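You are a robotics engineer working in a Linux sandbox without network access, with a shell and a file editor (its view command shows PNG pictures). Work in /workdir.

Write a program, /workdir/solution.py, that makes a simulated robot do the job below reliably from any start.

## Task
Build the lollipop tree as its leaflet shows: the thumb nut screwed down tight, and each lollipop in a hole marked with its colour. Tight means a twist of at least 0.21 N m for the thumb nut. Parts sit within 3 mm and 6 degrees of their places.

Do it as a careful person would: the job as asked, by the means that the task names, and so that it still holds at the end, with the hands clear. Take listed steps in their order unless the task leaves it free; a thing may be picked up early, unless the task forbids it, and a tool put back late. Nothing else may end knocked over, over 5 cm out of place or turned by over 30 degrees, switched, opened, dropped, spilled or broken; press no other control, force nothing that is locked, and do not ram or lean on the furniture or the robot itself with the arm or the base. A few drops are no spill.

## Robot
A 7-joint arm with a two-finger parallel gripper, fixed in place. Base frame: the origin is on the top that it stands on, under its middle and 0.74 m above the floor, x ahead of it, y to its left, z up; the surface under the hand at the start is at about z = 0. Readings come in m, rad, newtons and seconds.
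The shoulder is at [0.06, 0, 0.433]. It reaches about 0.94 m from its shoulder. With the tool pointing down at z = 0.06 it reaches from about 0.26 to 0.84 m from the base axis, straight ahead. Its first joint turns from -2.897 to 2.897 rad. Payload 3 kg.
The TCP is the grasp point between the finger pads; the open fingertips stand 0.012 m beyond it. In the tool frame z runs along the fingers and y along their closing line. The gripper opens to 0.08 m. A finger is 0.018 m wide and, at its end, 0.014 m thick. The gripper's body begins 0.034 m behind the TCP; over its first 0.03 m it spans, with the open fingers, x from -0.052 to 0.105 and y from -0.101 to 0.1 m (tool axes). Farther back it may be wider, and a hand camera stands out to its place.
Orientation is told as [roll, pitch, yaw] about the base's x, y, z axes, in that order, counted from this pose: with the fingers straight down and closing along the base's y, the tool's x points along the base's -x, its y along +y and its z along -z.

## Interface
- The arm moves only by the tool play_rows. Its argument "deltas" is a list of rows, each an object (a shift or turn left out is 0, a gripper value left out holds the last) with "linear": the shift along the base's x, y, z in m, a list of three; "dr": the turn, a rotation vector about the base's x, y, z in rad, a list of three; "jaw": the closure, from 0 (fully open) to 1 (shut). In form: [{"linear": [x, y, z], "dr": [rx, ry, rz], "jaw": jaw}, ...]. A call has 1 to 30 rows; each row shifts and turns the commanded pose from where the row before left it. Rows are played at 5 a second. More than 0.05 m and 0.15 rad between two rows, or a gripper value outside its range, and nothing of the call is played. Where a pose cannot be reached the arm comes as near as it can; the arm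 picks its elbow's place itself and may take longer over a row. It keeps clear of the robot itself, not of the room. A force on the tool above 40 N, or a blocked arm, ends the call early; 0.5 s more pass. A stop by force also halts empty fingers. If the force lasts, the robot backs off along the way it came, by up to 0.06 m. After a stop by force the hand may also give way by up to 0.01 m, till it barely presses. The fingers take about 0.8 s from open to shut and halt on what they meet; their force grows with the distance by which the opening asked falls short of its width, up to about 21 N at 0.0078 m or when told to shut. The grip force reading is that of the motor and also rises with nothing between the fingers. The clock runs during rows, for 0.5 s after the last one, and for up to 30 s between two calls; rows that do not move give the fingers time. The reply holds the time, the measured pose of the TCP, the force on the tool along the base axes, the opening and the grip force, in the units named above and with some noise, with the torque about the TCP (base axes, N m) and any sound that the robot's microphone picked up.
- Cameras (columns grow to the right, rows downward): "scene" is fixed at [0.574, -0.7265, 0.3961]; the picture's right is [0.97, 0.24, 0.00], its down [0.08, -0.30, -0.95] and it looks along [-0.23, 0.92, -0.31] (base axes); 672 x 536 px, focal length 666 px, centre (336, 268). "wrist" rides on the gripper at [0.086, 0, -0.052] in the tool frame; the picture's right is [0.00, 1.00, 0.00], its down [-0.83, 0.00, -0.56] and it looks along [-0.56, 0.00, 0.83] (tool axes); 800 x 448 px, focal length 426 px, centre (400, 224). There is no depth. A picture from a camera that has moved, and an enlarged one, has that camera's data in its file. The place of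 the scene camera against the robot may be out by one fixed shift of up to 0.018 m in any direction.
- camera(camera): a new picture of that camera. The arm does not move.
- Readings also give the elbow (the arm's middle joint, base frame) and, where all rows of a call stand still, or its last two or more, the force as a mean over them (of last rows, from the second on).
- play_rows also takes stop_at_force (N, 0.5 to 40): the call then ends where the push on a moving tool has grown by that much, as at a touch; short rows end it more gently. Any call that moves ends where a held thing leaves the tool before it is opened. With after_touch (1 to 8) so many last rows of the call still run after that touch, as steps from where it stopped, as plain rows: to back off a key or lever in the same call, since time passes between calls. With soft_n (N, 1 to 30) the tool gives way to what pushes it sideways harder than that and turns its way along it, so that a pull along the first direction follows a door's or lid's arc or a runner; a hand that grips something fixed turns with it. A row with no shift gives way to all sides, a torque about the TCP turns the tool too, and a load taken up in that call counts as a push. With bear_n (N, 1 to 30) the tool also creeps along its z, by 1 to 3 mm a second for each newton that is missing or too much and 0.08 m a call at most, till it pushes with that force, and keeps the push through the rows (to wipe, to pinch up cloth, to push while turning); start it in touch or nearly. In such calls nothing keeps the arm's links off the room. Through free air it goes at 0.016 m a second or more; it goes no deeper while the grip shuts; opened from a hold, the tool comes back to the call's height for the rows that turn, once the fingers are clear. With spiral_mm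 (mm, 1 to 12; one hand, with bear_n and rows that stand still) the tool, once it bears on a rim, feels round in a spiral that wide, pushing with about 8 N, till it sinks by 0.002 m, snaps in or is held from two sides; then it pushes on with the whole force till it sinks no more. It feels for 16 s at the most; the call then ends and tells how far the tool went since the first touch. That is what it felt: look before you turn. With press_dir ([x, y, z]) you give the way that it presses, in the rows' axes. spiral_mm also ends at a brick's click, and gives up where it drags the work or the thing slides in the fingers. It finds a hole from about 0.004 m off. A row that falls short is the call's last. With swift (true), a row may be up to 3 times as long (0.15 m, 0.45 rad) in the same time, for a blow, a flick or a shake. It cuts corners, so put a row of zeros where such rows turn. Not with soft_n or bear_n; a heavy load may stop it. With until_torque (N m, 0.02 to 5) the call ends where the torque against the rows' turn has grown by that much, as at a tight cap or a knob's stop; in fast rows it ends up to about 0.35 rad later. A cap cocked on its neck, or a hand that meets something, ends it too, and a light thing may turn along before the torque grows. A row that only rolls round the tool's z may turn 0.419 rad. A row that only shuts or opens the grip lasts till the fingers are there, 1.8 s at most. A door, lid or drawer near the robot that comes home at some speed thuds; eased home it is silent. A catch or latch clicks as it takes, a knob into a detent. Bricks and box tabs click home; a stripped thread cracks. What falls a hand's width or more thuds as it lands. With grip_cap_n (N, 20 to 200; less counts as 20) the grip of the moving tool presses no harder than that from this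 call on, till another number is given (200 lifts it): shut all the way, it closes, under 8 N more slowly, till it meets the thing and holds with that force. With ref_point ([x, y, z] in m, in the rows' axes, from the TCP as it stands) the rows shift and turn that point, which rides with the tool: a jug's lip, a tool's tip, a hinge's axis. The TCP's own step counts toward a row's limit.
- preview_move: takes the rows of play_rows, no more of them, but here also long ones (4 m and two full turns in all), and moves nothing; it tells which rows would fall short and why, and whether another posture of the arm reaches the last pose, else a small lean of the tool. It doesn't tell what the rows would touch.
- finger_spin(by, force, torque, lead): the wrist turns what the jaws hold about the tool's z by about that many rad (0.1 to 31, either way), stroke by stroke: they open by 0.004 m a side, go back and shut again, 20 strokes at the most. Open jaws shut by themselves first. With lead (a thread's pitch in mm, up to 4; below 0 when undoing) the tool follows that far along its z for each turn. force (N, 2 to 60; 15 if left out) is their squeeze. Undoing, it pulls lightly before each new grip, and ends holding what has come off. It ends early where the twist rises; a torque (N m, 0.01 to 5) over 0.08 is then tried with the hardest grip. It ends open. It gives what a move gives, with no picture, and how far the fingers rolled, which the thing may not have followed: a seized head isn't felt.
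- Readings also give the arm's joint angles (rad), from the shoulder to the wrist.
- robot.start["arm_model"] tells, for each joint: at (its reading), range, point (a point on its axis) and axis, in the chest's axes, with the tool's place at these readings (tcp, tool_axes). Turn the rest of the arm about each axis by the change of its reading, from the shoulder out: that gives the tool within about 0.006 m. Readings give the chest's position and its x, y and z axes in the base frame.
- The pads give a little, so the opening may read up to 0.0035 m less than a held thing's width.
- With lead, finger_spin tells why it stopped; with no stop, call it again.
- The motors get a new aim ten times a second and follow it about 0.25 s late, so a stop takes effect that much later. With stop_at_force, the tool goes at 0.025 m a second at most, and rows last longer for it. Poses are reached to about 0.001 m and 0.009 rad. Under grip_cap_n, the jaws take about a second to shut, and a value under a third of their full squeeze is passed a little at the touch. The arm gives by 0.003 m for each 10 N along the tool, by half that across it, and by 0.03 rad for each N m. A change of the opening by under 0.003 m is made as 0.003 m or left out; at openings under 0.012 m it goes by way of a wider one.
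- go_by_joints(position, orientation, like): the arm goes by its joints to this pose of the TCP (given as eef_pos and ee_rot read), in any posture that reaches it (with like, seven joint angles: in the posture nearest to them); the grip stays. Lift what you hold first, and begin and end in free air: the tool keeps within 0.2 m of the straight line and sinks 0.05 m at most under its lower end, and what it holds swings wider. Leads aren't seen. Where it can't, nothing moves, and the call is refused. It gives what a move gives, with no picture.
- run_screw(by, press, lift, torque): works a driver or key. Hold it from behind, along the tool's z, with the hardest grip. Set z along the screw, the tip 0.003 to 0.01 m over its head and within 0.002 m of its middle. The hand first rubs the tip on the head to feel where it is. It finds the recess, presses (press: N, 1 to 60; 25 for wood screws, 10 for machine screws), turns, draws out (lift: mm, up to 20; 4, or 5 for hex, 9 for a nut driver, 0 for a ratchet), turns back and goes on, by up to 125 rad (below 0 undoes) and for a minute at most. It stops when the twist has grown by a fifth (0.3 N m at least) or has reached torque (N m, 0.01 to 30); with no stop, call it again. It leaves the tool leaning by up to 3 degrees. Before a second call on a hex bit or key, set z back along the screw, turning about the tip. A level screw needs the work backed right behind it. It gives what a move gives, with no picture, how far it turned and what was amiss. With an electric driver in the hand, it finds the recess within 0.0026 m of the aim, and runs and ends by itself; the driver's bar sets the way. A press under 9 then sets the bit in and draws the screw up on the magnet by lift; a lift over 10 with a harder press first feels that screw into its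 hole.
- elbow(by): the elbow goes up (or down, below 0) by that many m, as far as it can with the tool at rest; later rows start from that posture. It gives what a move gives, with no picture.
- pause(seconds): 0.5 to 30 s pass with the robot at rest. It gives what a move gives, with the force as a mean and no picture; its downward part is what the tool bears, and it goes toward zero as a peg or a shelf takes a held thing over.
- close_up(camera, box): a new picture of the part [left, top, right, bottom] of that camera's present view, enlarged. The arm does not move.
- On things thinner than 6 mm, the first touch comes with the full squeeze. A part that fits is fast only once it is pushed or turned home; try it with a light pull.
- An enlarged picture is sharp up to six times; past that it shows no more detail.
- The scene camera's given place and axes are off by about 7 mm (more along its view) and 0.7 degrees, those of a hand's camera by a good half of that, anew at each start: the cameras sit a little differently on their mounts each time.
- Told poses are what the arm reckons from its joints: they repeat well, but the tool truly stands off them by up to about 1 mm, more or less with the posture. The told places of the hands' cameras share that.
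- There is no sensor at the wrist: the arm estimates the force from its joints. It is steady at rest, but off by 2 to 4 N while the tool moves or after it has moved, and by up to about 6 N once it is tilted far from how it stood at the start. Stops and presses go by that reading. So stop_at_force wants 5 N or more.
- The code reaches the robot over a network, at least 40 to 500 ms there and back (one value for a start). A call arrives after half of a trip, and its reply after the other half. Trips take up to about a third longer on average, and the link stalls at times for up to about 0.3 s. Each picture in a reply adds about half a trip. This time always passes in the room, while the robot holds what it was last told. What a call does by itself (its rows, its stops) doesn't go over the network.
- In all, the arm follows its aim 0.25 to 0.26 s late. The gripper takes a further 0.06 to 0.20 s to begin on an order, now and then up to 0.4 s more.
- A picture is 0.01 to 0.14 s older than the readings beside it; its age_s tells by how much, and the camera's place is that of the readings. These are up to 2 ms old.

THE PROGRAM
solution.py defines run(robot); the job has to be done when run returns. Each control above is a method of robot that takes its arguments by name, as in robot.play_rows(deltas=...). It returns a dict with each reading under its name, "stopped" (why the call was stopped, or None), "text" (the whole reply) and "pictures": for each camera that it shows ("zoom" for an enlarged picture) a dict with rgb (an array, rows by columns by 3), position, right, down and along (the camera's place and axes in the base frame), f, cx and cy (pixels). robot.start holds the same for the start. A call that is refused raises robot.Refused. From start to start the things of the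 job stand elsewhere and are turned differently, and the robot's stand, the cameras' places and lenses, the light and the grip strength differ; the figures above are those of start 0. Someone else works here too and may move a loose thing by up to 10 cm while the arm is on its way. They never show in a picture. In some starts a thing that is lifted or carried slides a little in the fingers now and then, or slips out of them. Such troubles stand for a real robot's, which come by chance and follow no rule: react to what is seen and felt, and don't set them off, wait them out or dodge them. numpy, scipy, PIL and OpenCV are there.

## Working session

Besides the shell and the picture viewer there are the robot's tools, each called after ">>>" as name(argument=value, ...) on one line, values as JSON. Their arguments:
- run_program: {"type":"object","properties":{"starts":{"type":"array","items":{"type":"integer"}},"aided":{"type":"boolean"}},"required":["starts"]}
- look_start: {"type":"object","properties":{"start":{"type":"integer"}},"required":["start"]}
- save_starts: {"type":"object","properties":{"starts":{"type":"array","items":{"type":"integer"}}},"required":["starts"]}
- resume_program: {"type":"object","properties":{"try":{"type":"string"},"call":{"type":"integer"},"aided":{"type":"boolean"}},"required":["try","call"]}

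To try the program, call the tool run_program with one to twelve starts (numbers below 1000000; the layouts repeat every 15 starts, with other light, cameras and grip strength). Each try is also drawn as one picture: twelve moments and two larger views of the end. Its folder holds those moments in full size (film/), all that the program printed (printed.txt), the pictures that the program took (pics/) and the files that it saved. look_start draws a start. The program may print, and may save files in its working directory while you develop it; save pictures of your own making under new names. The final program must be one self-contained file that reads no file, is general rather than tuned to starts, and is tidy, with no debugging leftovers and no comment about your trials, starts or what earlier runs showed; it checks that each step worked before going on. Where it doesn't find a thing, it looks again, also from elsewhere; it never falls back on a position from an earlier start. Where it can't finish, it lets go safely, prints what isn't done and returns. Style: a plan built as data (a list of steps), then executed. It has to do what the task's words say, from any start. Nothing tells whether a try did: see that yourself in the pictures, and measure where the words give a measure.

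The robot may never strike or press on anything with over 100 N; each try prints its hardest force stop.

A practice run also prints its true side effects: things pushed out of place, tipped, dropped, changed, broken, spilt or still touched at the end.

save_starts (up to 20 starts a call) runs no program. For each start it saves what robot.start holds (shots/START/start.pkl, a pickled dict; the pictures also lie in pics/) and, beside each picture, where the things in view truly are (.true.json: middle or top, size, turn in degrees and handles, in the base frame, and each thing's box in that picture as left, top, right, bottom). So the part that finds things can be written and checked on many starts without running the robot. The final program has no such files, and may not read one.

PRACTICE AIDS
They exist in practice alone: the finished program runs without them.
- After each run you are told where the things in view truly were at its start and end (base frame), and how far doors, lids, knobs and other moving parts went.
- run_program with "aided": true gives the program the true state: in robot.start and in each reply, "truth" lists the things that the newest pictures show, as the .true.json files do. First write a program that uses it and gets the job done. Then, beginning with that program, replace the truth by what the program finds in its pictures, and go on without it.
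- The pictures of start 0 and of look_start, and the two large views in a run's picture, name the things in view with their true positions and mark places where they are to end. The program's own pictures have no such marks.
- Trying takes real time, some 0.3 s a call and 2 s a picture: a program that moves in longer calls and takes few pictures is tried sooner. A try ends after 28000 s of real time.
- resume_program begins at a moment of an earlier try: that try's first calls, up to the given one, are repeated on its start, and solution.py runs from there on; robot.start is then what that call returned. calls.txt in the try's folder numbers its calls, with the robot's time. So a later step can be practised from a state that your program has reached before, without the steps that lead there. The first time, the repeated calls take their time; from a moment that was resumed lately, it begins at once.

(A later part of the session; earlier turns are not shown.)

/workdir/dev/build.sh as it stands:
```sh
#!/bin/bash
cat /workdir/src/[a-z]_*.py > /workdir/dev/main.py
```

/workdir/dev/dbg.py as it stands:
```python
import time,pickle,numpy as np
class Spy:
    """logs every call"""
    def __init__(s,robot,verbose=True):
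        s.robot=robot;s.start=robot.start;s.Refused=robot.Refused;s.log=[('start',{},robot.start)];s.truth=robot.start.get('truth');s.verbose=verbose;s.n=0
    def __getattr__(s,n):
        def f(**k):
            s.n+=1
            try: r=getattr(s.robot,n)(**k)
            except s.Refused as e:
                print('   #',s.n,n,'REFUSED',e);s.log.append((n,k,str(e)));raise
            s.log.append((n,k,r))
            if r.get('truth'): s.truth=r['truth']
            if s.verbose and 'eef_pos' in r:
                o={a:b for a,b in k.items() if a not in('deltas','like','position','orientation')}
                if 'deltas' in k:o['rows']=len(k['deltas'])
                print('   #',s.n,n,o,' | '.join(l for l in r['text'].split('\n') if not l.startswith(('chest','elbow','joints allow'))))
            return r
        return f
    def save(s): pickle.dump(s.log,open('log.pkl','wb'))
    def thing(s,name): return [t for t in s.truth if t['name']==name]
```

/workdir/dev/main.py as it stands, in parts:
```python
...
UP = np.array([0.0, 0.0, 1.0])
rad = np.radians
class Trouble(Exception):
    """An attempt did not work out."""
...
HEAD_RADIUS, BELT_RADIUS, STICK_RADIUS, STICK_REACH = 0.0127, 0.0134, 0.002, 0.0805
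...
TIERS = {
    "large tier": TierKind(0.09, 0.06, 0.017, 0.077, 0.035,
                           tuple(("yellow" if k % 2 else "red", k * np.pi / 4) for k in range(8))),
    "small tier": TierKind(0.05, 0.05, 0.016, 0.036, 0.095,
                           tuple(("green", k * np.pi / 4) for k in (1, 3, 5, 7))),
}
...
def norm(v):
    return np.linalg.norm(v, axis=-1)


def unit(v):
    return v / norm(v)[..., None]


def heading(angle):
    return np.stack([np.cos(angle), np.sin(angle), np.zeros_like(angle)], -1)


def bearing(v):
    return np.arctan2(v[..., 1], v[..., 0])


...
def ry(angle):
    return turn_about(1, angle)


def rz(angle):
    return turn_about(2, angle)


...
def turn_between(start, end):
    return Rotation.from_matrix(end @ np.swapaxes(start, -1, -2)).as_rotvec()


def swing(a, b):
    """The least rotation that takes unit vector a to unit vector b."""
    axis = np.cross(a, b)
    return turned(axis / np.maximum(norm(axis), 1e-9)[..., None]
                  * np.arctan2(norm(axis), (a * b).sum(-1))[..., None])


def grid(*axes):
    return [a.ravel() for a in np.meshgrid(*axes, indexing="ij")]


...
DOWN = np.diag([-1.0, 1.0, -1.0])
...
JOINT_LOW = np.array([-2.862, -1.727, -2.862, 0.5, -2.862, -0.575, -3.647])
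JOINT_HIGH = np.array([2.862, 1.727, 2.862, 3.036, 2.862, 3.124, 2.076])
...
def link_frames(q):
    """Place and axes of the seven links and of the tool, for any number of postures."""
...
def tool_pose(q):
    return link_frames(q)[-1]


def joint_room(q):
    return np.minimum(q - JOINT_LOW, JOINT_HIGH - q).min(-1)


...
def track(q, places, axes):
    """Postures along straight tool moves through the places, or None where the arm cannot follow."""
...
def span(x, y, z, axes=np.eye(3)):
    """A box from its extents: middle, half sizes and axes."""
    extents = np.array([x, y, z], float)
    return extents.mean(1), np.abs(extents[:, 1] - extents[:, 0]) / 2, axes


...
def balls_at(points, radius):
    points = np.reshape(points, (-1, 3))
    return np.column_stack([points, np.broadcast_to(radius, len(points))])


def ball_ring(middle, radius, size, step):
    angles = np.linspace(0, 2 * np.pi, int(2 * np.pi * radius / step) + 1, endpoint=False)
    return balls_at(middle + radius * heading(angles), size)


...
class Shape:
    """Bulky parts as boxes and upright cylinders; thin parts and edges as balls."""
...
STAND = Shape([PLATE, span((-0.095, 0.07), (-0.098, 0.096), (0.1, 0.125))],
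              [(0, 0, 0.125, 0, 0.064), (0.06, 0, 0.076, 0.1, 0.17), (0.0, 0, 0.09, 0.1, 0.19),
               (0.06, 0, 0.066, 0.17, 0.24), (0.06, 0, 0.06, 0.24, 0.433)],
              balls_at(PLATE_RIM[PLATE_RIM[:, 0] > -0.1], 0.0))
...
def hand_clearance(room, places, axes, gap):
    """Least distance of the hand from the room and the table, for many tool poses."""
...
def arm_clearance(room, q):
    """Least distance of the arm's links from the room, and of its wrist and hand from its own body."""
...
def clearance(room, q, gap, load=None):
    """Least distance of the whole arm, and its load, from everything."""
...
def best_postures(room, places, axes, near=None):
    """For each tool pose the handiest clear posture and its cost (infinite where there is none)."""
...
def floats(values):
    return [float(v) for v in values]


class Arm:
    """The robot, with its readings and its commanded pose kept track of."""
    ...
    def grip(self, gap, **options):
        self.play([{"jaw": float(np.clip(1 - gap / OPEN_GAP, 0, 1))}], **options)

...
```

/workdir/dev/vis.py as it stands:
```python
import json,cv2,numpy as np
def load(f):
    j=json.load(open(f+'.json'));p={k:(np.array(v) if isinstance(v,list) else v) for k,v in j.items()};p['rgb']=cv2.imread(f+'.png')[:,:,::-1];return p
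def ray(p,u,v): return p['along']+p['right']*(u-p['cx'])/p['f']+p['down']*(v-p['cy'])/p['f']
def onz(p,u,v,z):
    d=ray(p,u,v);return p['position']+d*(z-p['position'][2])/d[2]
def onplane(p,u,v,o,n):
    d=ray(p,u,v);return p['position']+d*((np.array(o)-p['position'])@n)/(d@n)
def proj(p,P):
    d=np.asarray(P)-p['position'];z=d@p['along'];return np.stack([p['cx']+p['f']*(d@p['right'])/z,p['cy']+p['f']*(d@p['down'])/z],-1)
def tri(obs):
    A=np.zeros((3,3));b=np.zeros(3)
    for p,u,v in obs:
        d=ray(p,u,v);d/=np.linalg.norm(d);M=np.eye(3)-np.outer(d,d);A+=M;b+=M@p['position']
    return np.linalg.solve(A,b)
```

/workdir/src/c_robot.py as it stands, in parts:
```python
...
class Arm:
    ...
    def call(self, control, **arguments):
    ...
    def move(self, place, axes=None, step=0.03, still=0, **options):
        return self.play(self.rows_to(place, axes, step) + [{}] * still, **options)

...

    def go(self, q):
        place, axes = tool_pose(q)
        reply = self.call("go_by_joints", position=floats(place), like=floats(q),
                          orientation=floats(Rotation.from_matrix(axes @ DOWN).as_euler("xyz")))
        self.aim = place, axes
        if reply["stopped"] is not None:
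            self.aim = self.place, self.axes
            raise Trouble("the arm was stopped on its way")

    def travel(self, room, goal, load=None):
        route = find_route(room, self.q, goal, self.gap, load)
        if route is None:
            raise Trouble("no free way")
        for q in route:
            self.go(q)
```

View /workdir/dev/t.png

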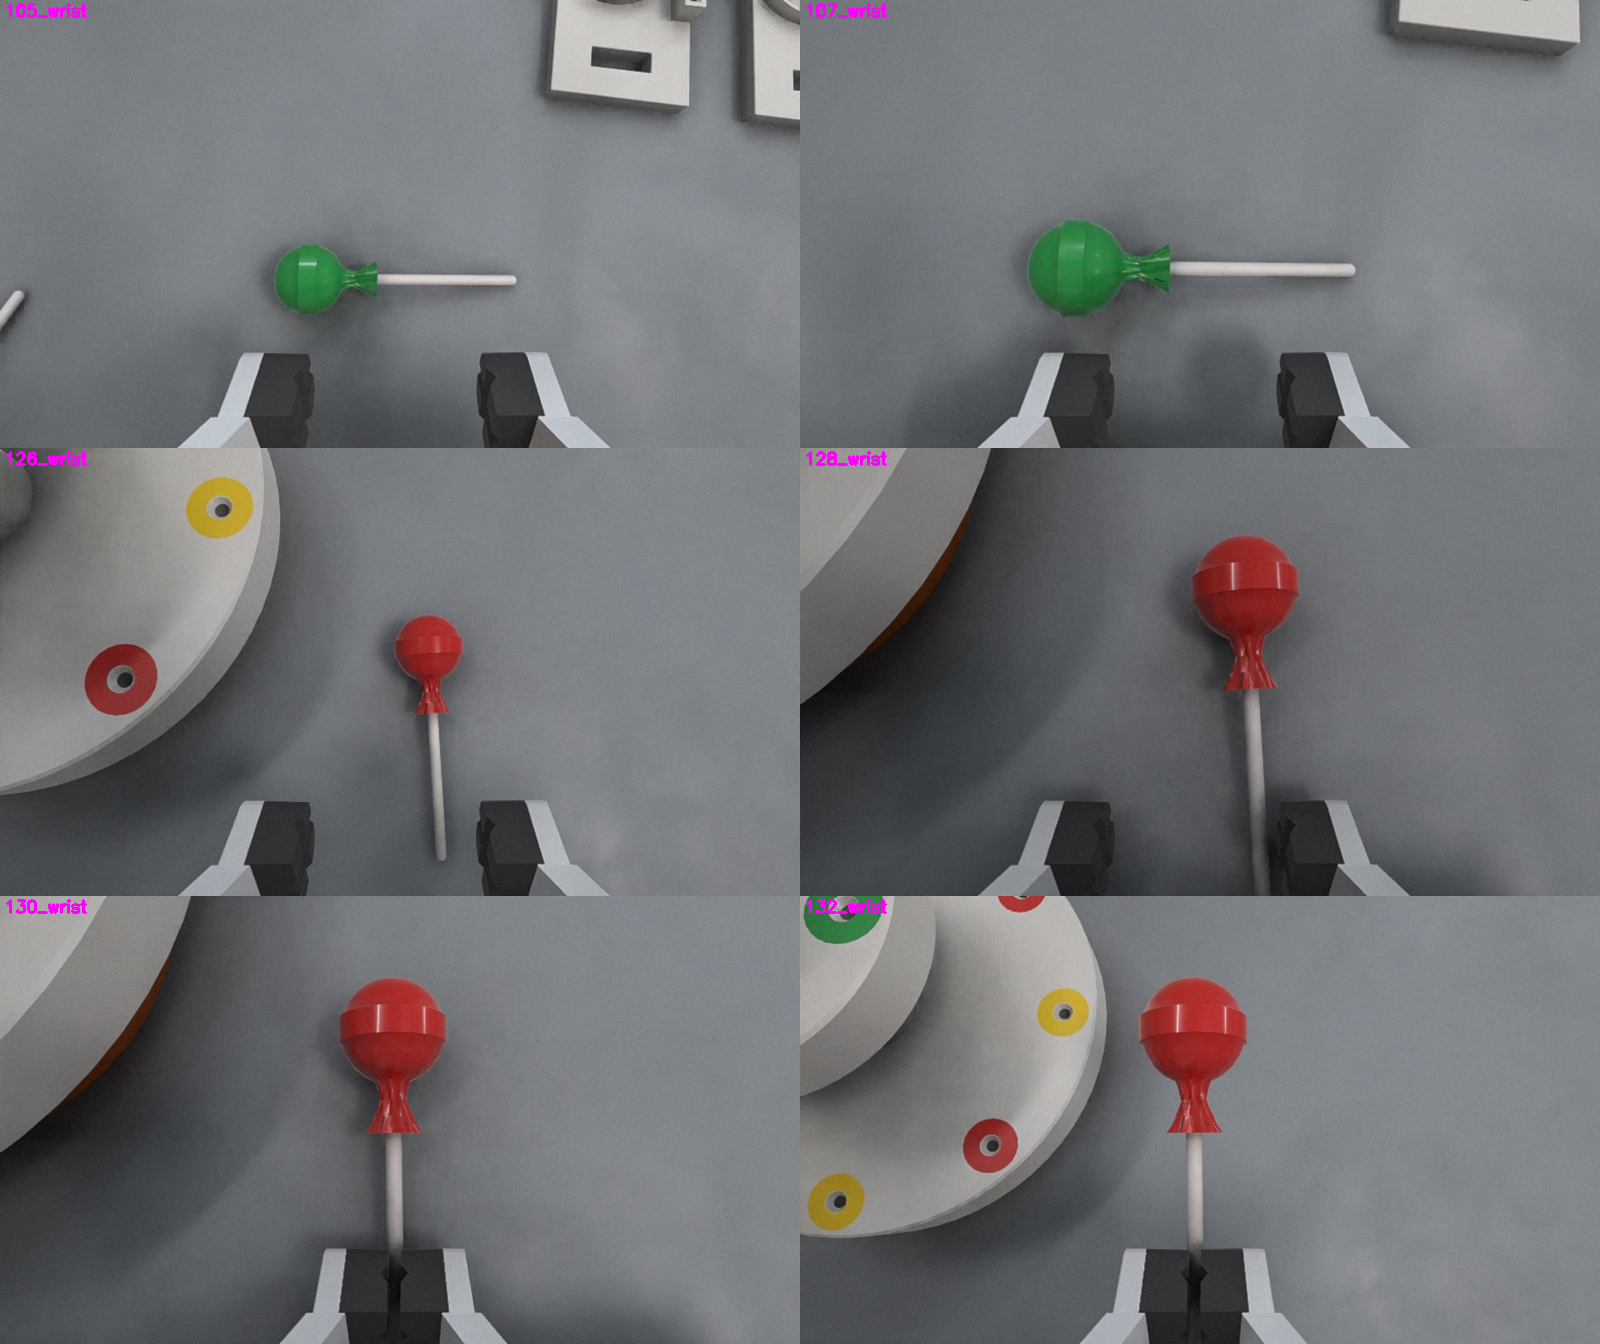

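```bash
cd /workdir; tail -3 runs/007_start8/calls.txt; cat > solution.py <<'E'
import sys; sys.path.insert(0,'/workdir/dev')
from main import *
from dbg import Spy
import traceback
np.set_printoptions(precision=3,suppress=True,linewidth=200)
def run(robot):
    spy=Spy(robot,False)
    try: test(spy)
    except Exception: traceback.print_exc(file=sys.stdout)
    spy.save()
def test(spy):
    arm=Arm(spy);q0=arm.q.copy();print(q0)
    q1=np.array([-1.0721183665538272, 0.28443875766063137, 0.4054387922293951, 2.400952920475209, 1.5292028205581563, 0.570925455913287, -1.9222919909374363])
    def go(q,tag):
        a=arm.q.copy()
        try: arm.go(q);print(tag,'ok',a,'->',q,'err',arm.q-q);return True
        except Trouble as e: print(tag,'REFUSED',a,'->',q);return False
    p,R=tool_pose(q1)
    print(spy.preview_move(deltas=[{'linear':floats(p-arm.place),'dr':floats(turn_between(arm.axes,R))}])['text'])
    for f in (1,.9,.75,.5,.25,.1):
        if go(q0+f*(q1-q0),f):
            go(q1,'rest');go(q0,'back')
    go(np.array([-.8,0,0,2.2,0,.9,-.785]),'home')
    rng=np.random.default_rng(0)
    room=Shape([span((-1,1),(.1,1),(0,2)),span((-1,1.5),(-1,1),(-1,.24)),span((-1,.0),(-1,1),(0,2))])
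    n=0
    while n<70:
        q=np.clip(arm.q+rng.normal(0,1,7)*[.4,.3,.5,.4,1,.5,1],JOINT_LOW+.05,JOINT_HIGH-.05)
        if q[5]>1.8 or abs(q[2])>1.5: continue
        Q=np.linspace(arm.q,q,25);P,R=tool_pose(Q)
        if R[-1,2,2]>-.3 or P[:,2].max()>.55: continue
        if n and clearance(room,Q,.04).min()<.01: continue
        if not n and clearance(room,Q[-1:],.04).min()<.02: continue
        if P[:,2].min()<min(P[0,2],P[-1,2])-.03 or norm(P-np.linspace(P[0],P[-1],25)).max()>.15: continue
        n+=1;go(q,n)
E
```

```text
116 277.9 s play_rows
117 277.9 s camera
118 278.1 s close_up
```

>>> resume_program(try="runs/007_start8", call=118)

```text
start 8: the program ran to its end; ended at 456 s after 86 calls; force stops 1, the hardest at 40 N; side effects: lol red is still touched; picture: runs/008_start8/film.png
truly, at the start (base frame, m): lollipop tree foot middle [0.408, -0.03, 0.079], turned -49.0 degrees; large tier middle [0.257, 0.131, 0.03], turned -58.0 degrees; small tier middle [0.483, -0.198, 0.025], turned 135.0 degrees; red lollipop middle [0.525, 0.054, 0.008], turned 112.0 degrees; yellow lollipop middle [0.151, 0.36, 0.008], turned 96.0 degrees; red lollipop middle [0.332, -0.173, 0.008], turned -117.0 degrees; yellow lollipop middle [0.523, 0.107, 0.008], turned -7.0 degrees; red lollipop middle [0.394, 0.412, 0.008], turned 154.0 degrees; yellow lollipop middle [0.829, -0.08, 0.008], turned 1.0 degrees; red lollipop middle [0.208, 0.307, 0.008], turned 75.0 degrees; yellow lollipop middle [0.693, -0.003, 0.008], turned 35.0 degrees; green lollipop middle [0.615, 0.048, 0.008], turned 92.0 degrees; green lollipop middle [0.763, -0.244, 0.009], turned -127.0 degrees; green lollipop middle [0.557, -0.141, 0.009], turned -62.0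 degrees; green lollipop middle [0.478, 0.184, 0.009], turned 40.0 degrees; thumb nut middle [0.548, -0.367, 0.013], turned 77.0 degrees
truly, at the end (base frame, m): lollipop tree foot middle [0.408, -0.031, 0.079], turned -49.0 degrees; large tier middle [0.408, -0.031, 0.065], turned -49.0 degrees; small tier middle [0.408, -0.031, 0.12], turned 131.0 degrees; red lollipop middle [0.525, 0.054, 0.008], turned 112.0 degrees; yellow lollipop middle [0.151, 0.36, 0.008], turned 96.0 degrees; red lollipop middle [0.09, -0.571, 0.407], turned 59.0 degrees; yellow lollipop middle [0.523, 0.107, 0.008], turned -7.0 degrees; red lollipop middle [0.394, 0.412, 0.008], turned 154.0 degrees; yellow lollipop middle [0.829, -0.08, 0.008], turned 1.0 degrees; yellow lollipop middle [0.693, -0.003, 0.008], turned 35.0 degrees; green lollipop middle [0.615, 0.048, 0.008], turned 92.0 degrees; green lollipop middle [0.763, -0.244, 0.009], turned -127.0 degrees; green lollipop middle [0.559, -0.14, 0.009], turned -4.0 degrees; green lollipop middle [0.478, 0.184, 0.009], turned 40.0 degrees; thumb nut middle [0.408, -0.031, 0.158], turned 52.0 degrees
3  0.004]
56 ok [-0.888  0.726  0.403  1.25   0.161  1.239 -2.297] -> [-1.201  0.834  1.131  1.408  0.392  1.232 -3.595] err [ 0.002 -0.01  -0.007  0.004  0.009 -0.003 -0.002]
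57 ok [-1.199  0.824  1.124  1.412  0.401  1.229 -3.597] -> [-1.039  0.258  0.506  2.019  0.352  1.316 -3.597] err [ 0.009 -0.003 -0.012  0.002  0.008 -0.002 -0.007]
58 ok [-1.03   0.255  0.494  2.021  0.36   1.314 -3.604] -> [-0.857  0.401 -0.475  1.864  1.815  0.957 -2.746] err [-0.005 -0.001  0.004 -0.    -0.003  0.003  0.004]
59 ok [-0.862  0.4   -0.471  1.864  1.812  0.96  -2.742] -> [-1.112  0.737 -0.281  1.08   1.171  1.731 -2.857] err [-0.015 -0.004  0.028  0.004 -0.017 -0.008  0.005]
60 ok [-1.127  0.733 -0.253  1.084  1.154  1.723 -2.852] -> [-0.747  1.103  0.371  0.69   0.459  1.736 -3.583] err [ 0.002  0.005  0.001 -0.009 -0.003  0.006  0.002]
61 ok [-0.745  1.108  0.372  0.681  0.456  1.742 -3.581] -> [-0.877  1.192  1.051  0.837  0.105  1.718 -3.597] err [ 0.004 -0.002 -0.007 -0.003  0.007  0.001 -0.002]
62 ok [-0.873  1.19   1.044  0.834  0.112  1.719 -3.599] -> [-0.661  0.98   0.692  1.143 -0.172  1.788 -2.452] err [ 0.015 -0.01  -0.024  0.002  0.015 -0.003 -0.011]
63 ok [-0.646  0.97   0.668  1.145 -0.157  1.785 -2.463] -> [-0.786  0.403  0.578  1.868  0.188  1.437 -1.986] err [ 0.013 -0.005 -0.014  0.003  0.007 -0.002 -0.007]
64 ok [-0.773  0.398  0.564  1.871  0.195  1.435 -1.993] -> [-0.662  0.503  0.139  1.684  0.811  1.738 -1.666] err [-0.003  0.001  0.002 -0.    -0.001 -0.    -0.003]
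65 ok [-0.665  0.504  0.141  1.684  0.81   1.738 -1.669] -> [-0.3    0.271 -0.462  1.736  1.291  1.32  -1.543] err [-0.018 -0.004  0.022  0.002 -0.006 -0.009  0.002]
66 ok [-0.318  0.267 -0.44   1.738  1.285  1.311 -1.541] -> [-0.739  0.229 -0.488  1.713 -0.048  1.542 -1.74 ] err [ 0.016  0.003 -0.018 -0.001  0.004  0.003 -0.004]
67 ok [-0.723  0.232 -0.506  1.712 -0.044  1.545 -1.744] -> [-0.511  0.325  0.201  1.656  0.966  0.809 -0.725] err [ 0.029 -0.002 -0.032  0.     0.015  0.003 -0.008]
68 ok [-0.482  0.323  0.169  1.656  0.981  0.812 -0.733] -> [-0.443  0.618  0.474  1.588  0.794  0.402 -2.144] err [-0.02   0.005  0.027  0.005 -0.024 -0.011  0.016]
69 ok [-0.463  0.623  0.501  1.593  0.77   0.391 -2.128] -> [-0.739  0.382 -0.217  1.528  0.023  1.242 -0.719] err [ 0.009  0.    -0.008  0.001  0.003 -0.001 -0.002]
70 ok [-0.73   0.382 -0.225  1.529  0.026  1.241 -0.721] -> [-0.668  0.474 -0.753  1.625 -0.3    1.495 -0.362] err [-0.004 -0.008  0.008  0.007 -0.009 -0.003  0.004]
```

```bash
cd /workdir; head -24 runs/008_start8/printed.txt | cut -c1-220; grep REFUSED runs/008_start8/printed.txt | cut -c1-200
```

```text
[-1.504  0.372  0.586  2.887  2.44   0.677 -0.274]
every row is in reach
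   # 2 go_by_joints REFUSED it found no way there; nothing moved
1 REFUSED [-1.504  0.372  0.586  2.887  2.44   0.677 -0.274] -> [-1.072  0.284  0.405  2.401  1.529  0.571 -1.922]
0.9 ok [-1.504  0.372  0.586  2.887  2.44   0.677 -0.274] -> [-1.115  0.293  0.423  2.45   1.62   0.582 -1.757] err [ 0.022 -0.002 -0.022 -0.001  0.005  0.003  0.008]
rest ok [-1.093  0.291  0.401  2.449  1.625  0.585 -1.749] -> [-1.072  0.284  0.405  2.401  1.529  0.571 -1.922] err [ 0.007 -0.    -0.007  0.001  0.002  0.001 -0.001]
   # 5 go_by_joints REFUSED it found no way there; nothing moved
back REFUSED [-1.065  0.284  0.398  2.402  1.531  0.572 -1.923] -> [-1.504  0.372  0.586  2.887  2.44   0.677 -0.274]
0.75 ok [-1.065  0.284  0.398  2.402  1.531  0.572 -1.923] -> [-1.18   0.306  0.451  2.522  1.757  0.597 -1.51 ] err [ 0.075 -0.013 -0.074  0.003  0.011  0.017  0.004]
rest ok [-1.105  0.293  0.377  2.525  1.768  0.614 -1.506] -> [-1.072  0.284  0.405  2.401  1.529  0.571 -1.922] err [ 0.039 -0.003 -0.04   0.001  0.007  0.012 -0.001]
   # 8 go_by_joints REFUSED it found no way there; nothing moved
back REFUSED [-1.033  0.281  0.365  2.402  1.536  0.583 -1.923] -> [-1.504  0.372  0.586  2.887  2.44   0.677 -0.274]
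0.5 ok [-1.033  0.281  0.365  2.402  1.536  0.583 -1.923] -> [-1.288  0.328  0.496  2.644  1.985  0.624 -1.098] err [-0.014  0.002  0.012  0.    -0.006 -0.004  0.002]
rest ok [-1.302  0.33   0.508  2.644  1.979  0.62  -1.096] -> [-1.072  0.284  0.405  2.401  1.529  0.571 -1.922] err [ 0.002 -0.    -0.002 -0.003 -0.009  0.001  0.007]
   # 11 go_by_joints REFUSED it found no way there; nothing moved
back REFUSED [-1.07   0.284  0.403  2.398  1.52   0.572 -1.915] -> [-1.504  0.372  0.586  2.887  2.44   0.677 -0.274]
0.25 ok [-1.07   0.284  0.403  2.398  1.52   0.572 -1.915] -> [-1.396  0.35   0.541  2.765  2.212  0.65  -0.686] err [ 0.073 -0.015 -0.066  0.005 -0.009  0.025  0.023]
rest ok [-1.323  0.335  0.475  2.77   2.203  0.675 -0.663] -> [-1.072  0.284  0.405  2.401  1.529  0.571 -1.922] err [ 0.032 -0.003 -0.031  0.001  0.012  0.008 -0.008]
   # 14 go_by_joints REFUSED it found no way there; nothing moved
back REFUSED [-1.04   0.281  0.374  2.402  1.541  0.579 -1.93 ] -> [-1.504  0.372  0.586  2.887  2.44   0.677 -0.274]
   # 15 go_by_joints REFUSED it found no way there; nothing moved
0.1 REFUSED [-1.04   0.281  0.374  2.402  1.541  0.579 -1.93 ] -> [-1.461  0.363  0.568  2.838  2.349  0.666 -0.439]
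home ok [-1.04   0.281  0.374  2.402  1.541  0.579 -1.93 ] -> [-0.8    0.     0.     2.2    0.     0.9   -0.785] err [-0.125  0.002  0.126 -0.001 -0.002  0.001  0.001]
1 ok [-0.925  0.002  0.126  2.199 -0.002  0.901 -0.784] -> [-0.834  0.351 -0.418  1.607 -0.869  0.962 -1.58 ] err [-0.002  0.     0.003 -0.001  0.003  0.003 -0.001]
   # 2 go_by_joints REFUSED it found no way there; nothing moved
1 REFUSED [-1.504  0.372  0.586  2.887  2.44   0.677 -0.274] -> [-1.072  0.284  0.405  2.401  1.529  0.571 -1.922]
   # 5 go_by_joints REFUSED it found no way there; nothing moved
back REFUSED [-1.065  0.284  0.398  2.402  1.531  0.572 -1.923] -> [-1.504  0.372  0.586  2.887  2.44   0.677 -0.274]
   # 8 go_by_joints REFUSED it found no way there; nothing moved
back REFUSED [-1.033  0.281  0.365  2.402  1.536  0.583 -1.923] -> [-1.504  0.372  0.586  2.887  2.44   0.677 -0.274]
   # 11 go_by_joints REFUSED it found no way there; nothing moved
back REFUSED [-1.07   0.284  0.403  2.398  1.52   0.572 -1.915] -> [-1.504  0.372  0.586  2.887  2.44   0.677 -0.274]
   # 14 go_by_joints REFUSED it found no way there; nothing moved
back REFUSED [-1.04   0.281  0.374  2.402  1.541  0.579 -1.93 ] -> [-1.504  0.372  0.586  2.887  2.44   0.677 -0.274]
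   # 15 go_by_joints REFUSED it found no way there; nothing moved
0.1 REFUSED [-1.04   0.281  0.374  2.402  1.541  0.579 -1.93 ] -> [-1.461  0.363  0.568  2.838  2.349  0.666 -0.439]
   # 28 go_by_joints REFUSED it found no way there; nothing moved
12 REFUSED [-0.782  0.208  0.368  2.367 -0.747  0.089 -2.92 ] -> [-0.793  0.21  -0.205  2.293 -1.784 -0.374 -3.085]
   # 33 go_by_joints REFUSED it found no way there; nothing moved
17 REFUSED [-1.293  0.651  0.276  1.087  0.546  1.239  2.025] -> [-0.875  0.764 -0.362  0.898  0.744  1.23  -0.028]
   # 61 go_by_joints REFUSED it found no way there; nothing moved
45 REFUSED [-0.86   1.393  1.005  0.752 -0.571  0.387  1.993] -> [-0.383  1.3    1.059  0.55  -1.253  0.874  1.038]
```

```bash
cd /workdir; cat > /tmp/a.py <<'E'
import sys; sys.path.insert(0,'/workdir/dev')
from main import *
import pickle
np.set_printoptions(precision=2,suppress=True,linewidth=200)
L=pickle.load(open('/workdir/runs/008_start8/log.pkl','rb'))
q0=None;rows=[]
for n,k,r in L:
    if n=='go_by_joints':
        q1=np.array(k['like']);Q=np.linspace(q0,q1,21);P,R=tool_pose(Q)
        ok=not isinstance(r,str)
        fr=link_frames(Q)
        d=P[-1]-P[0];t=np.clip((P-P[0])@d/(d@d),0,1)
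        rows.append((ok,norm(turn_between(R[0],R[-1])),np.abs(q1-q0).max(),norm(P-P[0]-t[:,None]*d).max(),min(P[0,2],P[-1,2])-P[:,2].min(),arm_clearance(Shape(),Q)[1].min(),joint_room(Q).min(),(r['clock']-clock) if ok else 0,norm(P[-1]-P[0]),q0,q1))
    if isinstance(r,dict) and 'joint angles' in r:q0=np.array(r['joint angles']);clock=r['clock']
rows.sort(key=lambda x:-x[1])
for i,x in enumerate(rows):
    if i<22 or not x[0]: print(int(x[0]),np.array(x[1:9]),x[9],x[10])
E
python3 /tmp/a.py
```

```text
0 [2.9  1.64 0.02 0.   0.05 0.15 0.   0.25] [-1.07  0.28  0.4   2.4   1.52  0.57 -1.92] [-1.5   0.37  0.59  2.89  2.44  0.68 -0.27]
0 [2.9  1.66 0.02 0.   0.05 0.15 0.   0.25] [-1.04  0.28  0.37  2.4   1.54  0.58 -1.93] [-1.5   0.37  0.59  2.89  2.44  0.68 -0.27]
0 [2.9  1.65 0.02 0.   0.05 0.15 0.   0.25] [-1.5   0.37  0.59  2.89  2.44  0.68 -0.27] [-1.07  0.28  0.41  2.4   1.53  0.57 -1.92]
0 [2.9  1.65 0.02 0.   0.05 0.15 0.   0.25] [-1.06  0.28  0.4   2.4   1.53  0.57 -1.92] [-1.5   0.37  0.59  2.89  2.44  0.68 -0.27]
0 [2.9  1.65 0.02 0.   0.05 0.15 0.   0.25] [-1.03  0.28  0.36  2.4   1.54  0.58 -1.92] [-1.5   0.37  0.59  2.89  2.44  0.68 -0.27]
1 [2.83 2.2  0.03 0.   0.2  1.05 3.7  0.37] [-0.9   0.35  0.63  1.96 -0.43  0.66 -1.18] [-1.21  0.33  0.37  1.93 -0.34  1.11  1.02]
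0 [2.61 1.49 0.02 0.   0.07 0.2  0.   0.23] [-1.04  0.28  0.37  2.4   1.54  0.58 -1.93] [-1.46  0.36  0.57  2.84  2.35  0.67 -0.44]
1 [2.6  1.48 0.01 0.   0.05 0.15 3.9  0.22] [-1.5   0.37  0.59  2.89  2.44  0.68 -0.27] [-1.12  0.29  0.42  2.45  1.62  0.58 -1.76]
1 [2.52 1.45 0.07 0.   0.2  0.04 2.9  0.49] [-1.03  0.26  0.49  2.02  0.36  1.31 -3.6 ] [-0.86  0.4  -0.47  1.86  1.81  0.96 -2.75]
1 [2.5  1.66 0.03 0.   0.18 0.88 3.3  0.33] [-0.44  0.14  0.14  2.15 -0.52  1.4  -2.42] [-0.78  0.16 -0.02  1.71 -0.11  0.98 -0.77]
1 [2.46 1.11 0.04 0.   0.23 0.05 3.5  0.36] [-1.34  1.23  1.28  1.64 -2.47  0.59  0.97] [-1.34  1.39  1.24  0.97 -1.36  0.96  2.03]
1 [2.22 2.05 0.02 0.   0.18 0.88 3.6  0.28] [-0.38  0.41 -0.29  1.87 -1.15  1.29 -0.37] [-0.48  0.14  0.17  2.15 -0.52  1.4  -2.42]
1 [2.19 1.23 0.01 0.   0.07 0.27 3.1  0.19] [-1.07  0.28  0.4   2.4   1.52  0.57 -1.92] [-1.4   0.35  0.54  2.77  2.21  0.65 -0.69]
1 [2.18 1.26 0.01 0.   0.07 0.27 3.   0.19] [-1.32  0.34  0.47  2.77  2.2   0.68 -0.66] [-1.07  0.28  0.41  2.4   1.53  0.57 -1.92]
1 [2.17 2.09 0.01 0.   0.21 0.36 3.7  0.16] [-0.17  0.59 -0.31  1.59 -0.88  1.36  1.72] [-0.38  0.41 -0.29  1.87 -1.16  1.29 -0.38]
0 [2.09 2.05 0.02 0.01 0.25 0.05 0.   0.04] [-1.29  0.65  0.28  1.09  0.55  1.24  2.02] [-0.87  0.76 -0.36  0.9   0.74  1.23 -0.03]
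1 [2.05 1.76 0.01 0.   0.16 0.66 3.2  0.09] [-0.78  0.21  0.37  2.37 -0.75  0.09 -2.92] [-0.93  0.36  0.66  1.95 -0.45  0.67 -1.16]
1 [1.92 1.18 0.01 0.   0.25 0.45 2.8  0.27] [-0.47  0.89  0.45  1.17 -1.34  1.09 -0.85] [-0.72  0.82  0.34  0.95 -0.7   1.25  0.34]
1 [1.87 1.08 0.04 0.   0.18 0.05 2.3  0.4 ] [-1.07  0.46 -0.12  1.89  0.08  0.43 -3.23] [-0.66  0.14  0.    2.2  -1.    0.18 -3.6 ]
1 [1.78 1.41 0.08 0.   0.23 0.97 3.5  0.65] [-0.46  0.62  0.5   1.59  0.77  0.39 -2.13] [-0.74  0.38 -0.22  1.53  0.02  1.24 -0.72]
0 [1.78 0.96 0.02 0.   0.24 0.05 0.   0.32] [-0.86  1.39  1.    0.75 -0.57  0.39  1.99] [-0.38  1.3   1.06  0.55 -1.25  0.87  1.04]
1 [1.62 1.3  0.04 0.   0.24 0.05 2.5  0.26] [-0.89  0.73  0.4   1.25  0.16  1.24 -2.3 ] [-1.2   0.83  1.13  1.41  0.39  1.23 -3.59]
0 [0.81 1.04 0.03 0.   0.16 0.2  0.   0.22] [-0.78  0.21  0.37  2.37 -0.75  0.09 -2.92] [-0.79  0.21 -0.21  2.29 -1.78 -0.37 -3.09]
```

```bash
cd /workdir; cat >> /tmp/a.py <<'E'
print()
for n,k,r in L:
    if n=='go_by_joints' and isinstance(r,dict):
        e=np.array(r['joint angles'])-k['like']
        if np.abs(e).max()>.06: print(np.array(k['like']),e)
E
python3 /tmp/a.py | tail -n +24
```

```text
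[-1.18  0.31  0.45  2.52  1.76  0.6  -1.51] [ 0.08 -0.01 -0.07  0.    0.01  0.02  0.  ]
[-1.4   0.35  0.54  2.77  2.21  0.65 -0.69] [ 0.07 -0.02 -0.07  0.   -0.01  0.02  0.02]
[-0.8   0.    0.    2.2   0.    0.9  -0.79] [-0.12  0.    0.13 -0.   -0.    0.    0.  ]
[-0.96  0.87  0.32  1.4   0.39 -0.24 -2.47] [ 0.01 -0.   -0.02  0.01 -0.05 -0.01  0.06]
[-0.82  0.5  -0.23  1.97  0.64 -0.2  -2.45] [ 0.01 -0.   -0.04  0.02 -0.17 -0.    0.16]
[-1.21  0.33  0.37  1.93 -0.34  1.11  1.02] [ 0.07 -0.01 -0.08  0.    0.03 -0.01 -0.02]
[-1.06  0.88 -0.26  1.07 -0.66  0.79  1.93] [ 0.04  0.01 -0.06 -0.    0.07 -0.01 -0.03]
[-0.78  0.16 -0.02  1.71 -0.11  0.98 -0.77] [ 0.11  0.   -0.12 -0.    0.02  0.   -0.01]
[-1.22  0.49  0.92  1.75  2.81  0.06 -0.79] [ 0.05 -0.03 -0.05  0.01 -0.09  0.01  0.12]
[-0.71  0.26  0.55  1.9   2.81  0.02  0.19] [ 0.06 -0.01 -0.06  0.01 -0.07  0.01  0.08]
[-0.87  0.96  0.86  1.38  0.55  0.02  1.3 ] [ 0.02 -0.01 -0.03 -0.01  0.08  0.   -0.05]
[-0.88  1.42  1.07  0.75 -0.67  0.4   2.03] [ 0.02 -0.03 -0.07  0.    0.1  -0.02 -0.03]
[-1.34  1.39  1.24  0.97 -1.36  0.96  2.03] [ 0.01 -0.04 -0.07  0.01  0.07 -0.04 -0.01]
[-1.39  1.16  0.82  0.55 -1.12  1.27  2.03] [ 0.01 -0.02 -0.07  0.01  0.07 -0.02 -0.  ]
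[-0.78  0.86  0.69  1.32 -1.32  1.13  1.71] [ 0.05 -0.03 -0.09  0.01  0.07 -0.05 -0.01]
```

```bash
cd /workdir; cat > /tmp/a.py <<'E'
import sys; sys.path.insert(0,'/workdir/dev')
from vis import *
T=[t for t in json.load(open('shots/8/pics/000_scene.true.json'))['things'] if 'lollipop'==t['name'][-8:]]
for f,pts in (('016',[(241,33),(307,190),(539,115),(514,164),(440,203),(426,265),(373,301),(245,355),(364,373),(740,58)]),('009',[(445,350),(548,326)])):
    p=load(f'runs/005_start8/pics/{f}_wrist')
    for u,v in pts:
        H=onz(p,u,v,.013);t=min(T,key=lambda t:abs(np.linalg.norm(H-t['centre'])-.033));d=np.array(t['centre'])-H
        print(t['name'],t['centre'],t['yaw'],H.round(3),np.degrees(np.arctan2(d[1],d[0])).round())
E
python3 /tmp/a.py
python3 - <<'E'
s=open('/workdir/src/c_robot.py').read()
old=s[s.index("    def go(self, q):"):s.index("    def travel(")]
new='''    def go(self, goal):
        """A straight move of the joints, made in shorter legs where a long one is refused."""
        place, axes = tool_pose(goal)
        length = np.abs(goal - self.q).max()
        if length < 1.4:
            try:
                reply = self.call("go_by_joints", position=floats(place), like=floats(goal),
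                                  orientation=floats(Rotation.from_matrix(axes @ DOWN).as_euler("xyz")))
            except Trouble:
                if length < 0.3:
                    if self.move(place, axes):
                        raise
                    return
            else:
                self.aim = (place, axes) if reply["stopped"] is None else (self.place, self.axes)
                if reply["stopped"] is not None:
                    raise Trouble("the arm was stopped on its way")
                return
        for q in np.linspace(self.q, goal, max(2, int(length / 1.2) + 1) + 1)[1:]:
            self.go(q)

'''
open('/workdir/src/c_robot.py','w').write(s.replace(old,new))
E
bash dev/build.sh
```

```text
red lollipop [0.332, -0.173, 0.008] -117.0 [ 0.366 -0.173  0.013] 179.0
green lollipop [0.557, -0.141, 0.009] -62.0 [ 0.542 -0.114  0.013] -61.0
green lollipop [0.478, 0.184, 0.009] 40.0 [0.454 0.16  0.013] 44.0
yellow lollipop [0.523, 0.107, 0.008] -7.0 [0.511 0.136 0.013] -67.0
red lollipop [0.525, 0.054, 0.008] 112.0 [0.559 0.049 0.013] 172.0
green lollipop [0.615, 0.048, 0.008] 92.0 [0.643 0.033 0.013] 152.0
yellow lollipop [0.693, -0.003, 0.008] 35.0 [ 0.696 -0.037  0.013] 95.0
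green lollipop [0.763, -0.244, 0.009] -127.0 [ 0.782 -0.219  0.013] -127.0
yellow lollipop [0.829, -0.08, 0.008] 1.0 [ 0.812 -0.052  0.013] -59.0
red lollipop [0.394, 0.412, 0.008] 154.0 [0.392 0.376 0.013] 88.0
red lollipop [0.208, 0.307, 0.008] 75.0 [0.232 0.283 0.013] 135.0
yellow lollipop [0.151, 0.36, 0.008] 96.0 [0.123 0.339 0.013] 37.0
```

```bash
cd /workdir; cat > solution.py <<'E'
import sys; sys.path.insert(0,'/workdir/dev')
from main import *
from dbg import Spy
import traceback
np.set_printoptions(precision=4,suppress=True,linewidth=200)
def tilted(az,pitch): return rz(az)@ry(pitch)@DOWN
def run(robot):
    spy=Spy(robot)
    try: test(spy)
    except Exception: traceback.print_exc(file=sys.stdout)
    spy.save()
def near(spy,name,p):
    ts=spy.thing(name)
    return min(ts,key=lambda t:norm(np.array(t['centre'])-p)) if ts else None
def test(spy):
    arm=Arm(spy)
    foot=np.array([.408,-.0305,0]);fy=rad(-49)
    room=Shape([span((-.21,.21),(0,.2),(0,.27))[:2]+(rz(rad(-45)),),(np.array([.633,-.103,.014]),np.array([.11,.055,.014]),rz(rad(-45))),(np.array([.354,.269,.014]),np.array([.11,.0275,.014]),rz(rad(-45))),span((-.7,-.59),(-1,1),(0,1))[:2]+(rz(rad(-45)),),span((-1,1),(.2,.3),(0,1))[:2]+(rz(rad(-45)),)],
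      [(foot[0],foot[1],.017,0,.172),(foot[0],foot[1],.09,0,.053),(foot[0],foot[1],.05,.095,.113)])
    for k in (0,3,4): room.boxes[k]=(np.array([.559,.18,0])+rz(rad(-45))@room.boxes[k][0],)+room.boxes[k][1:]
    room.balls=np.vstack([ball_ring(foot+z*UP,r,0,.01) for r,z in ((.09,.053),(.05,.113),(.016,.171))])
    jobs=[('green',(.763,-.244),-127,45,0,0,0,0),('green',(.557,-.141),-62,135,.004,0,0,0),('red',(.332,-.173),-177,0,0,25,0,.0015),('yellow',(.829,-.08),-59,45,0,0,0,.003),('red',(.394,.412),94,90,0,0,.038,0),('yellow',(.151,.36),36,-45,0,0,0,0),('red',(.208,.307),135,180,0,0,0,0)]
    for col,c,yaw,hole,deep,off,along,miss in jobs:
      try:
        d=heading(rad(yaw));H=np.array([*c,.0132])-.0333*d;s=unit(d-np.tan(rad(8))*UP)
        G=H+along*s
        tau,o=grid(rad(np.arange(20,50,2.5)),rad(np.array([off,-off,off+10,off-10])));R=tilted(bearing(-d)+o,tau)
        P=G-deep*R[:,:,2];P[:,2]=np.maximum(P[:,2],.012*np.cos(tau)+.009*np.sin(tau)+.0015)
        cl=hand_clearance(room+STAND,P,R,.04);q,cst=best_postures(room,P,R,arm.q)
        i=np.argmin(np.where(cl>.001,.1*cst-tau+abs(abs(o)-rad(off)),np.inf));print('JOB',col,'clear',cl[i],cst[i],np.degrees([tau[i],o[i]]))
        if np.isinf(cst[i]) or cl[i]<.001: continue
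        P,R,q=P[i],R[i],q[i]
        pre=track(q,[P+.06*UP],R)[-1]
        arm.grip(.04 if not along else .025);arm.travel(room,pre);spy.camera(camera='wrist')
        arm.move(P,R,still=1);spy.camera(camera='wrist');Pm,Rm=arm.place,arm.axes;arm.grip(0);spy.camera(camera='wrist');print(near(spy,col+' lollipop',H))
        arm.move(P+.08*UP,R);spy.camera(camera='wrist');spy.close_up(camera='wrist',box=[200,0,600,448]);print(near(spy,col+' lollipop',arm.place))
        sl=Rm.T@s;hl=Rm.T@(H-Pm);hl[1]=0;tl=hl+STICK_REACH*sl
        K=TIERS['small tier' if col=='green' else 'large tier']
        hp=foot+K.ring*heading(fy+rad(hole))+(K.seat+.018)*UP
        base=swing(sl,-UP);az=np.arange(0,6.28,.1);Rs=rz(az)@base
        Ps=hp-.015*UP-Rs@tl
        cl=hand_clearance(room+STAND,Ps,Rs,.04);q,cst=best_postures(room,Ps,Rs,arm.q)
        i=np.argmin(np.where(cl>.001,cst-30*np.minimum(cl,.02),np.inf));print('insert',az[i],cl[i],cst[i]);R2=Rs[i];P2=Ps[i]+miss*heading(az[i]+1.)
        high=track(q[i],[P2+.07*UP],R2)[-1]
        arm.travel(room,high,balls_at([hl,tl],.01));arm.move(P2+.021*UP,R2,still=2)
        spy.camera(camera='wrist');spy.close_up(camera='wrist',box=[250,0,550,220]);print(near(spy,col+' lollipop',arm.place),'expected',arm.place+arm.axes@(hl+.0335*sl));print('tip-hole',arm.place+arm.axes@tl-hp)
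        cut=arm.move(P2-.006*UP,R2,step=.002,stop_at_force=6);print('cut',cut,'tip-hole',arm.place+arm.axes@tl-hp);spy.camera(camera='wrist');print(near(spy,col+' lollipop',arm.place))
        arm.grip(.04);arm.move(arm.place-.04*R2[:,2]+.01*UP);spy.camera(camera='wrist');print(near(spy,col+' lollipop',hp+.03*UP),hp)
        room.balls=np.vstack([room.balls,balls_at(hp+.066*UP,.0134),balls_at([hp+z*UP for z in(.01,.02,.03,.04)],.004)])
        arm.move(arm.place+.06*UP)
      except Trouble as e:
        print('TROUBLE',e);arm.grip(.04)
    spy.camera(camera='scene')
E
```

```text
(no output)
```

>>> resume_program(try="runs/006_start8", call=67, aided=true)

```text
start 8: the program ran to its end; ended at 307 s after 73 calls; force stops 0; side effects: none; picture: runs/009_start8/film.png
truly, at the start (base frame, m): lollipop tree foot middle [0.408, -0.03, 0.079], turned -49.0 degrees; large tier middle [0.257, 0.131, 0.03], turned -58.0 degrees; small tier middle [0.483, -0.198, 0.025], turned 135.0 degrees; red lollipop middle [0.525, 0.054, 0.008], turned 112.0 degrees; yellow lollipop middle [0.151, 0.36, 0.008], turned 96.0 degrees; red lollipop middle [0.332, -0.173, 0.008], turned -117.0 degrees; yellow lollipop middle [0.523, 0.107, 0.008], turned -7.0 degrees; red lollipop middle [0.394, 0.412, 0.008], turned 154.0 degrees; yellow lollipop middle [0.829, -0.08, 0.008], turned 1.0 degrees; red lollipop middle [0.208, 0.307, 0.008], turned 75.0 degrees; yellow lollipop middle [0.693, -0.003, 0.008], turned 35.0 degrees; green lollipop middle [0.615, 0.048, 0.008], turned 92.0 degrees; green lollipop middle [0.763, -0.244, 0.009], turned -127.0 degrees; green lollipop middle [0.557, -0.141, 0.009], turned -62.0 degrees; green lollipop middle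 [0.478, 0.184, 0.009], turned 40.0 degrees; thumb nut middle [0.548, -0.367, 0.013], turned 77.0 degrees
truly, at the end (base frame, m): lollipop tree foot middle [0.408, -0.031, 0.079], turned -49.0 degrees; large tier middle [0.408, -0.031, 0.065], turned -49.0 degrees; small tier middle [0.408, -0.031, 0.12], turned 131.0 degrees; red lollipop middle [0.525, 0.054, 0.008], turned 112.0 degrees; yellow lollipop middle [0.4, -0.108, 0.085], turned -76.0 degrees; red lollipop middle [0.332, -0.173, 0.008], turned -117.0 degrees; yellow lollipop middle [0.523, 0.107, 0.008], turned -7.0 degrees; red lollipop middle [0.394, 0.412, 0.008], turned 154.0 degrees; yellow lollipop middle [0.829, -0.08, 0.008], turned 1.0 degrees; red lollipop middle [0.36, 0.027, 0.085], turned 114.0 degrees; yellow lollipop middle [0.693, -0.003, 0.008], turned 35.0 degrees; green lollipop middle [0.615, 0.048, 0.008], turned 92.0 degrees; green lollipop middle [0.447, -0.035, 0.145], turned -4.0 degrees; green lollipop middle [0.558, -0.14, 0.009], turned -7.0 degrees; green lollipop middle [0.478, 0.184, 0.009], turned 40.0 degrees; thumb nut middle [0.408, -0.031, 0.158], turned 53.0 degrees
11, 0.387, -3.253]
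   # 63 go_by_joints {} clock: 299.3 | eef_pos: [0.356, 0.0295, 0.1892] | ee_rot: [0.002, -0.817, -0.89] | ft_force: [-0.4, 1.5, -0.1] | moment: [-0.23, -0.04, -0.11] | finger_gap: 0.0251 | grip_force: 24.2 | joint angles: [0.775, -0.028, -0.401, 2.96, -1.679, 0.784, -3.428]
   # 64 play_rows {'rows': 4} clock: 300.7 | eef_pos: [0.3559, 0.0297, 0.1402] | ee_rot: [0.003, -0.817, -0.89] | ft_force: [-0.7, 0.7, -1.3] | mean force: [-0.86, 0.63, -1.39] | moment: [-0.24, -0.17, -0.06] | finger_gap: 0.0251 | grip_force: 24.0 | joint angles: [0.866, 0.239, -0.449, 2.864, -1.789, 0.702, -3.189]
{'name': 'red lollipop', 'centre': [0.357, 0.028, 0.106], 'size': [0.027, 0.027, 0.094], 'yaw': 114.0, 'tilt': 1, 'foot_top_z': [0.059, 0.153]} expected [0.3577 0.0275 0.1062]
tip-hole [0.0002 0.     0.0062]
   # 67 play_rows {'stop_at_force': 6, 'rows': 14} clock: 304.1 | eef_pos: [0.3557, 0.0296, 0.1191] | ee_rot: [0.003, -0.817, -0.89] | ft_force: [-0.6, -0.9, 0.2] | moment: [-0.11, -0.21, 0.08] | finger_gap: 0.0251 | grip_force: 24.4 | joint angles: [0.857, 0.346, -0.421, 2.819, -1.827, 0.682, -3.096] | stopped in row 13: the force on the tool changed by as much as was asked; the commanded pose now lies on the row's line, as far along as the tool got
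cut True tip-hole [-0.     -0.0001 -0.0149]
{'name': 'red lollipop', 'centre': [0.358, 0.028, 0.085], 'size': [0.027, 0.027, 0.094], 'yaw': 114.0, 'tilt': 1, 'foot_top_z': [0.038, 0.132]}
   # 69 play_rows {'rows': 1} clock: 305.1 | eef_pos: [0.3557, 0.0296, 0.1191] | ee_rot: [0.003, -0.817, -0.89] | ft_force: [-0.8, -1.1, -0.6] | mean force: [-0.86, -1.05, -0.47] | moment: [-0.09, -0.15, 0.07] | finger_gap: 0.04 | grip_force: 0.1 | joint angles: [0.857, 0.346, -0.421, 2.819, -1.827, 0.681, -3.096]
   # 70 play_rows {'rows': 2} clock: 306.1 | eef_pos: [0.3373, 0.0527, 0.1562] | ee_rot: [0.003, -0.817, -0.89] | ft_force: [0.0, 1.8, 0.0] | moment: [-0.12, 0.05, -0.17] | finger_gap: 0.04 | grip_force: 0.0 | joint angles: [0.913, 0.14, -0.396, 2.918, -1.646, 0.752, -3.262]
{'name': 'red lollipop', 'centre': [0.36, 0.027, 0.085], 'size': [0.027, 0.027, 0.094], 'yaw': 114.0, 'tilt': 4, 'foot_top_z': [0.037, 0.133]} [0.3575 0.0276 0.053 ]
   # 72 play_rows {'rows': 2} clock: 307.2 | eef_pos: [0.3368, 0.0527, 0.2157] | ee_rot: [0.003, -0.815, -0.888] | ft_force: [-0.1, 1.3, -0.6] | moment: [-0.21, 0.07, -0.07] | finger_gap: 0.04 | grip_force: 0.1 | joint angles: [0.89, -0.199, -0.4, 3.025, -1.497, 0.874, -3.547]
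```

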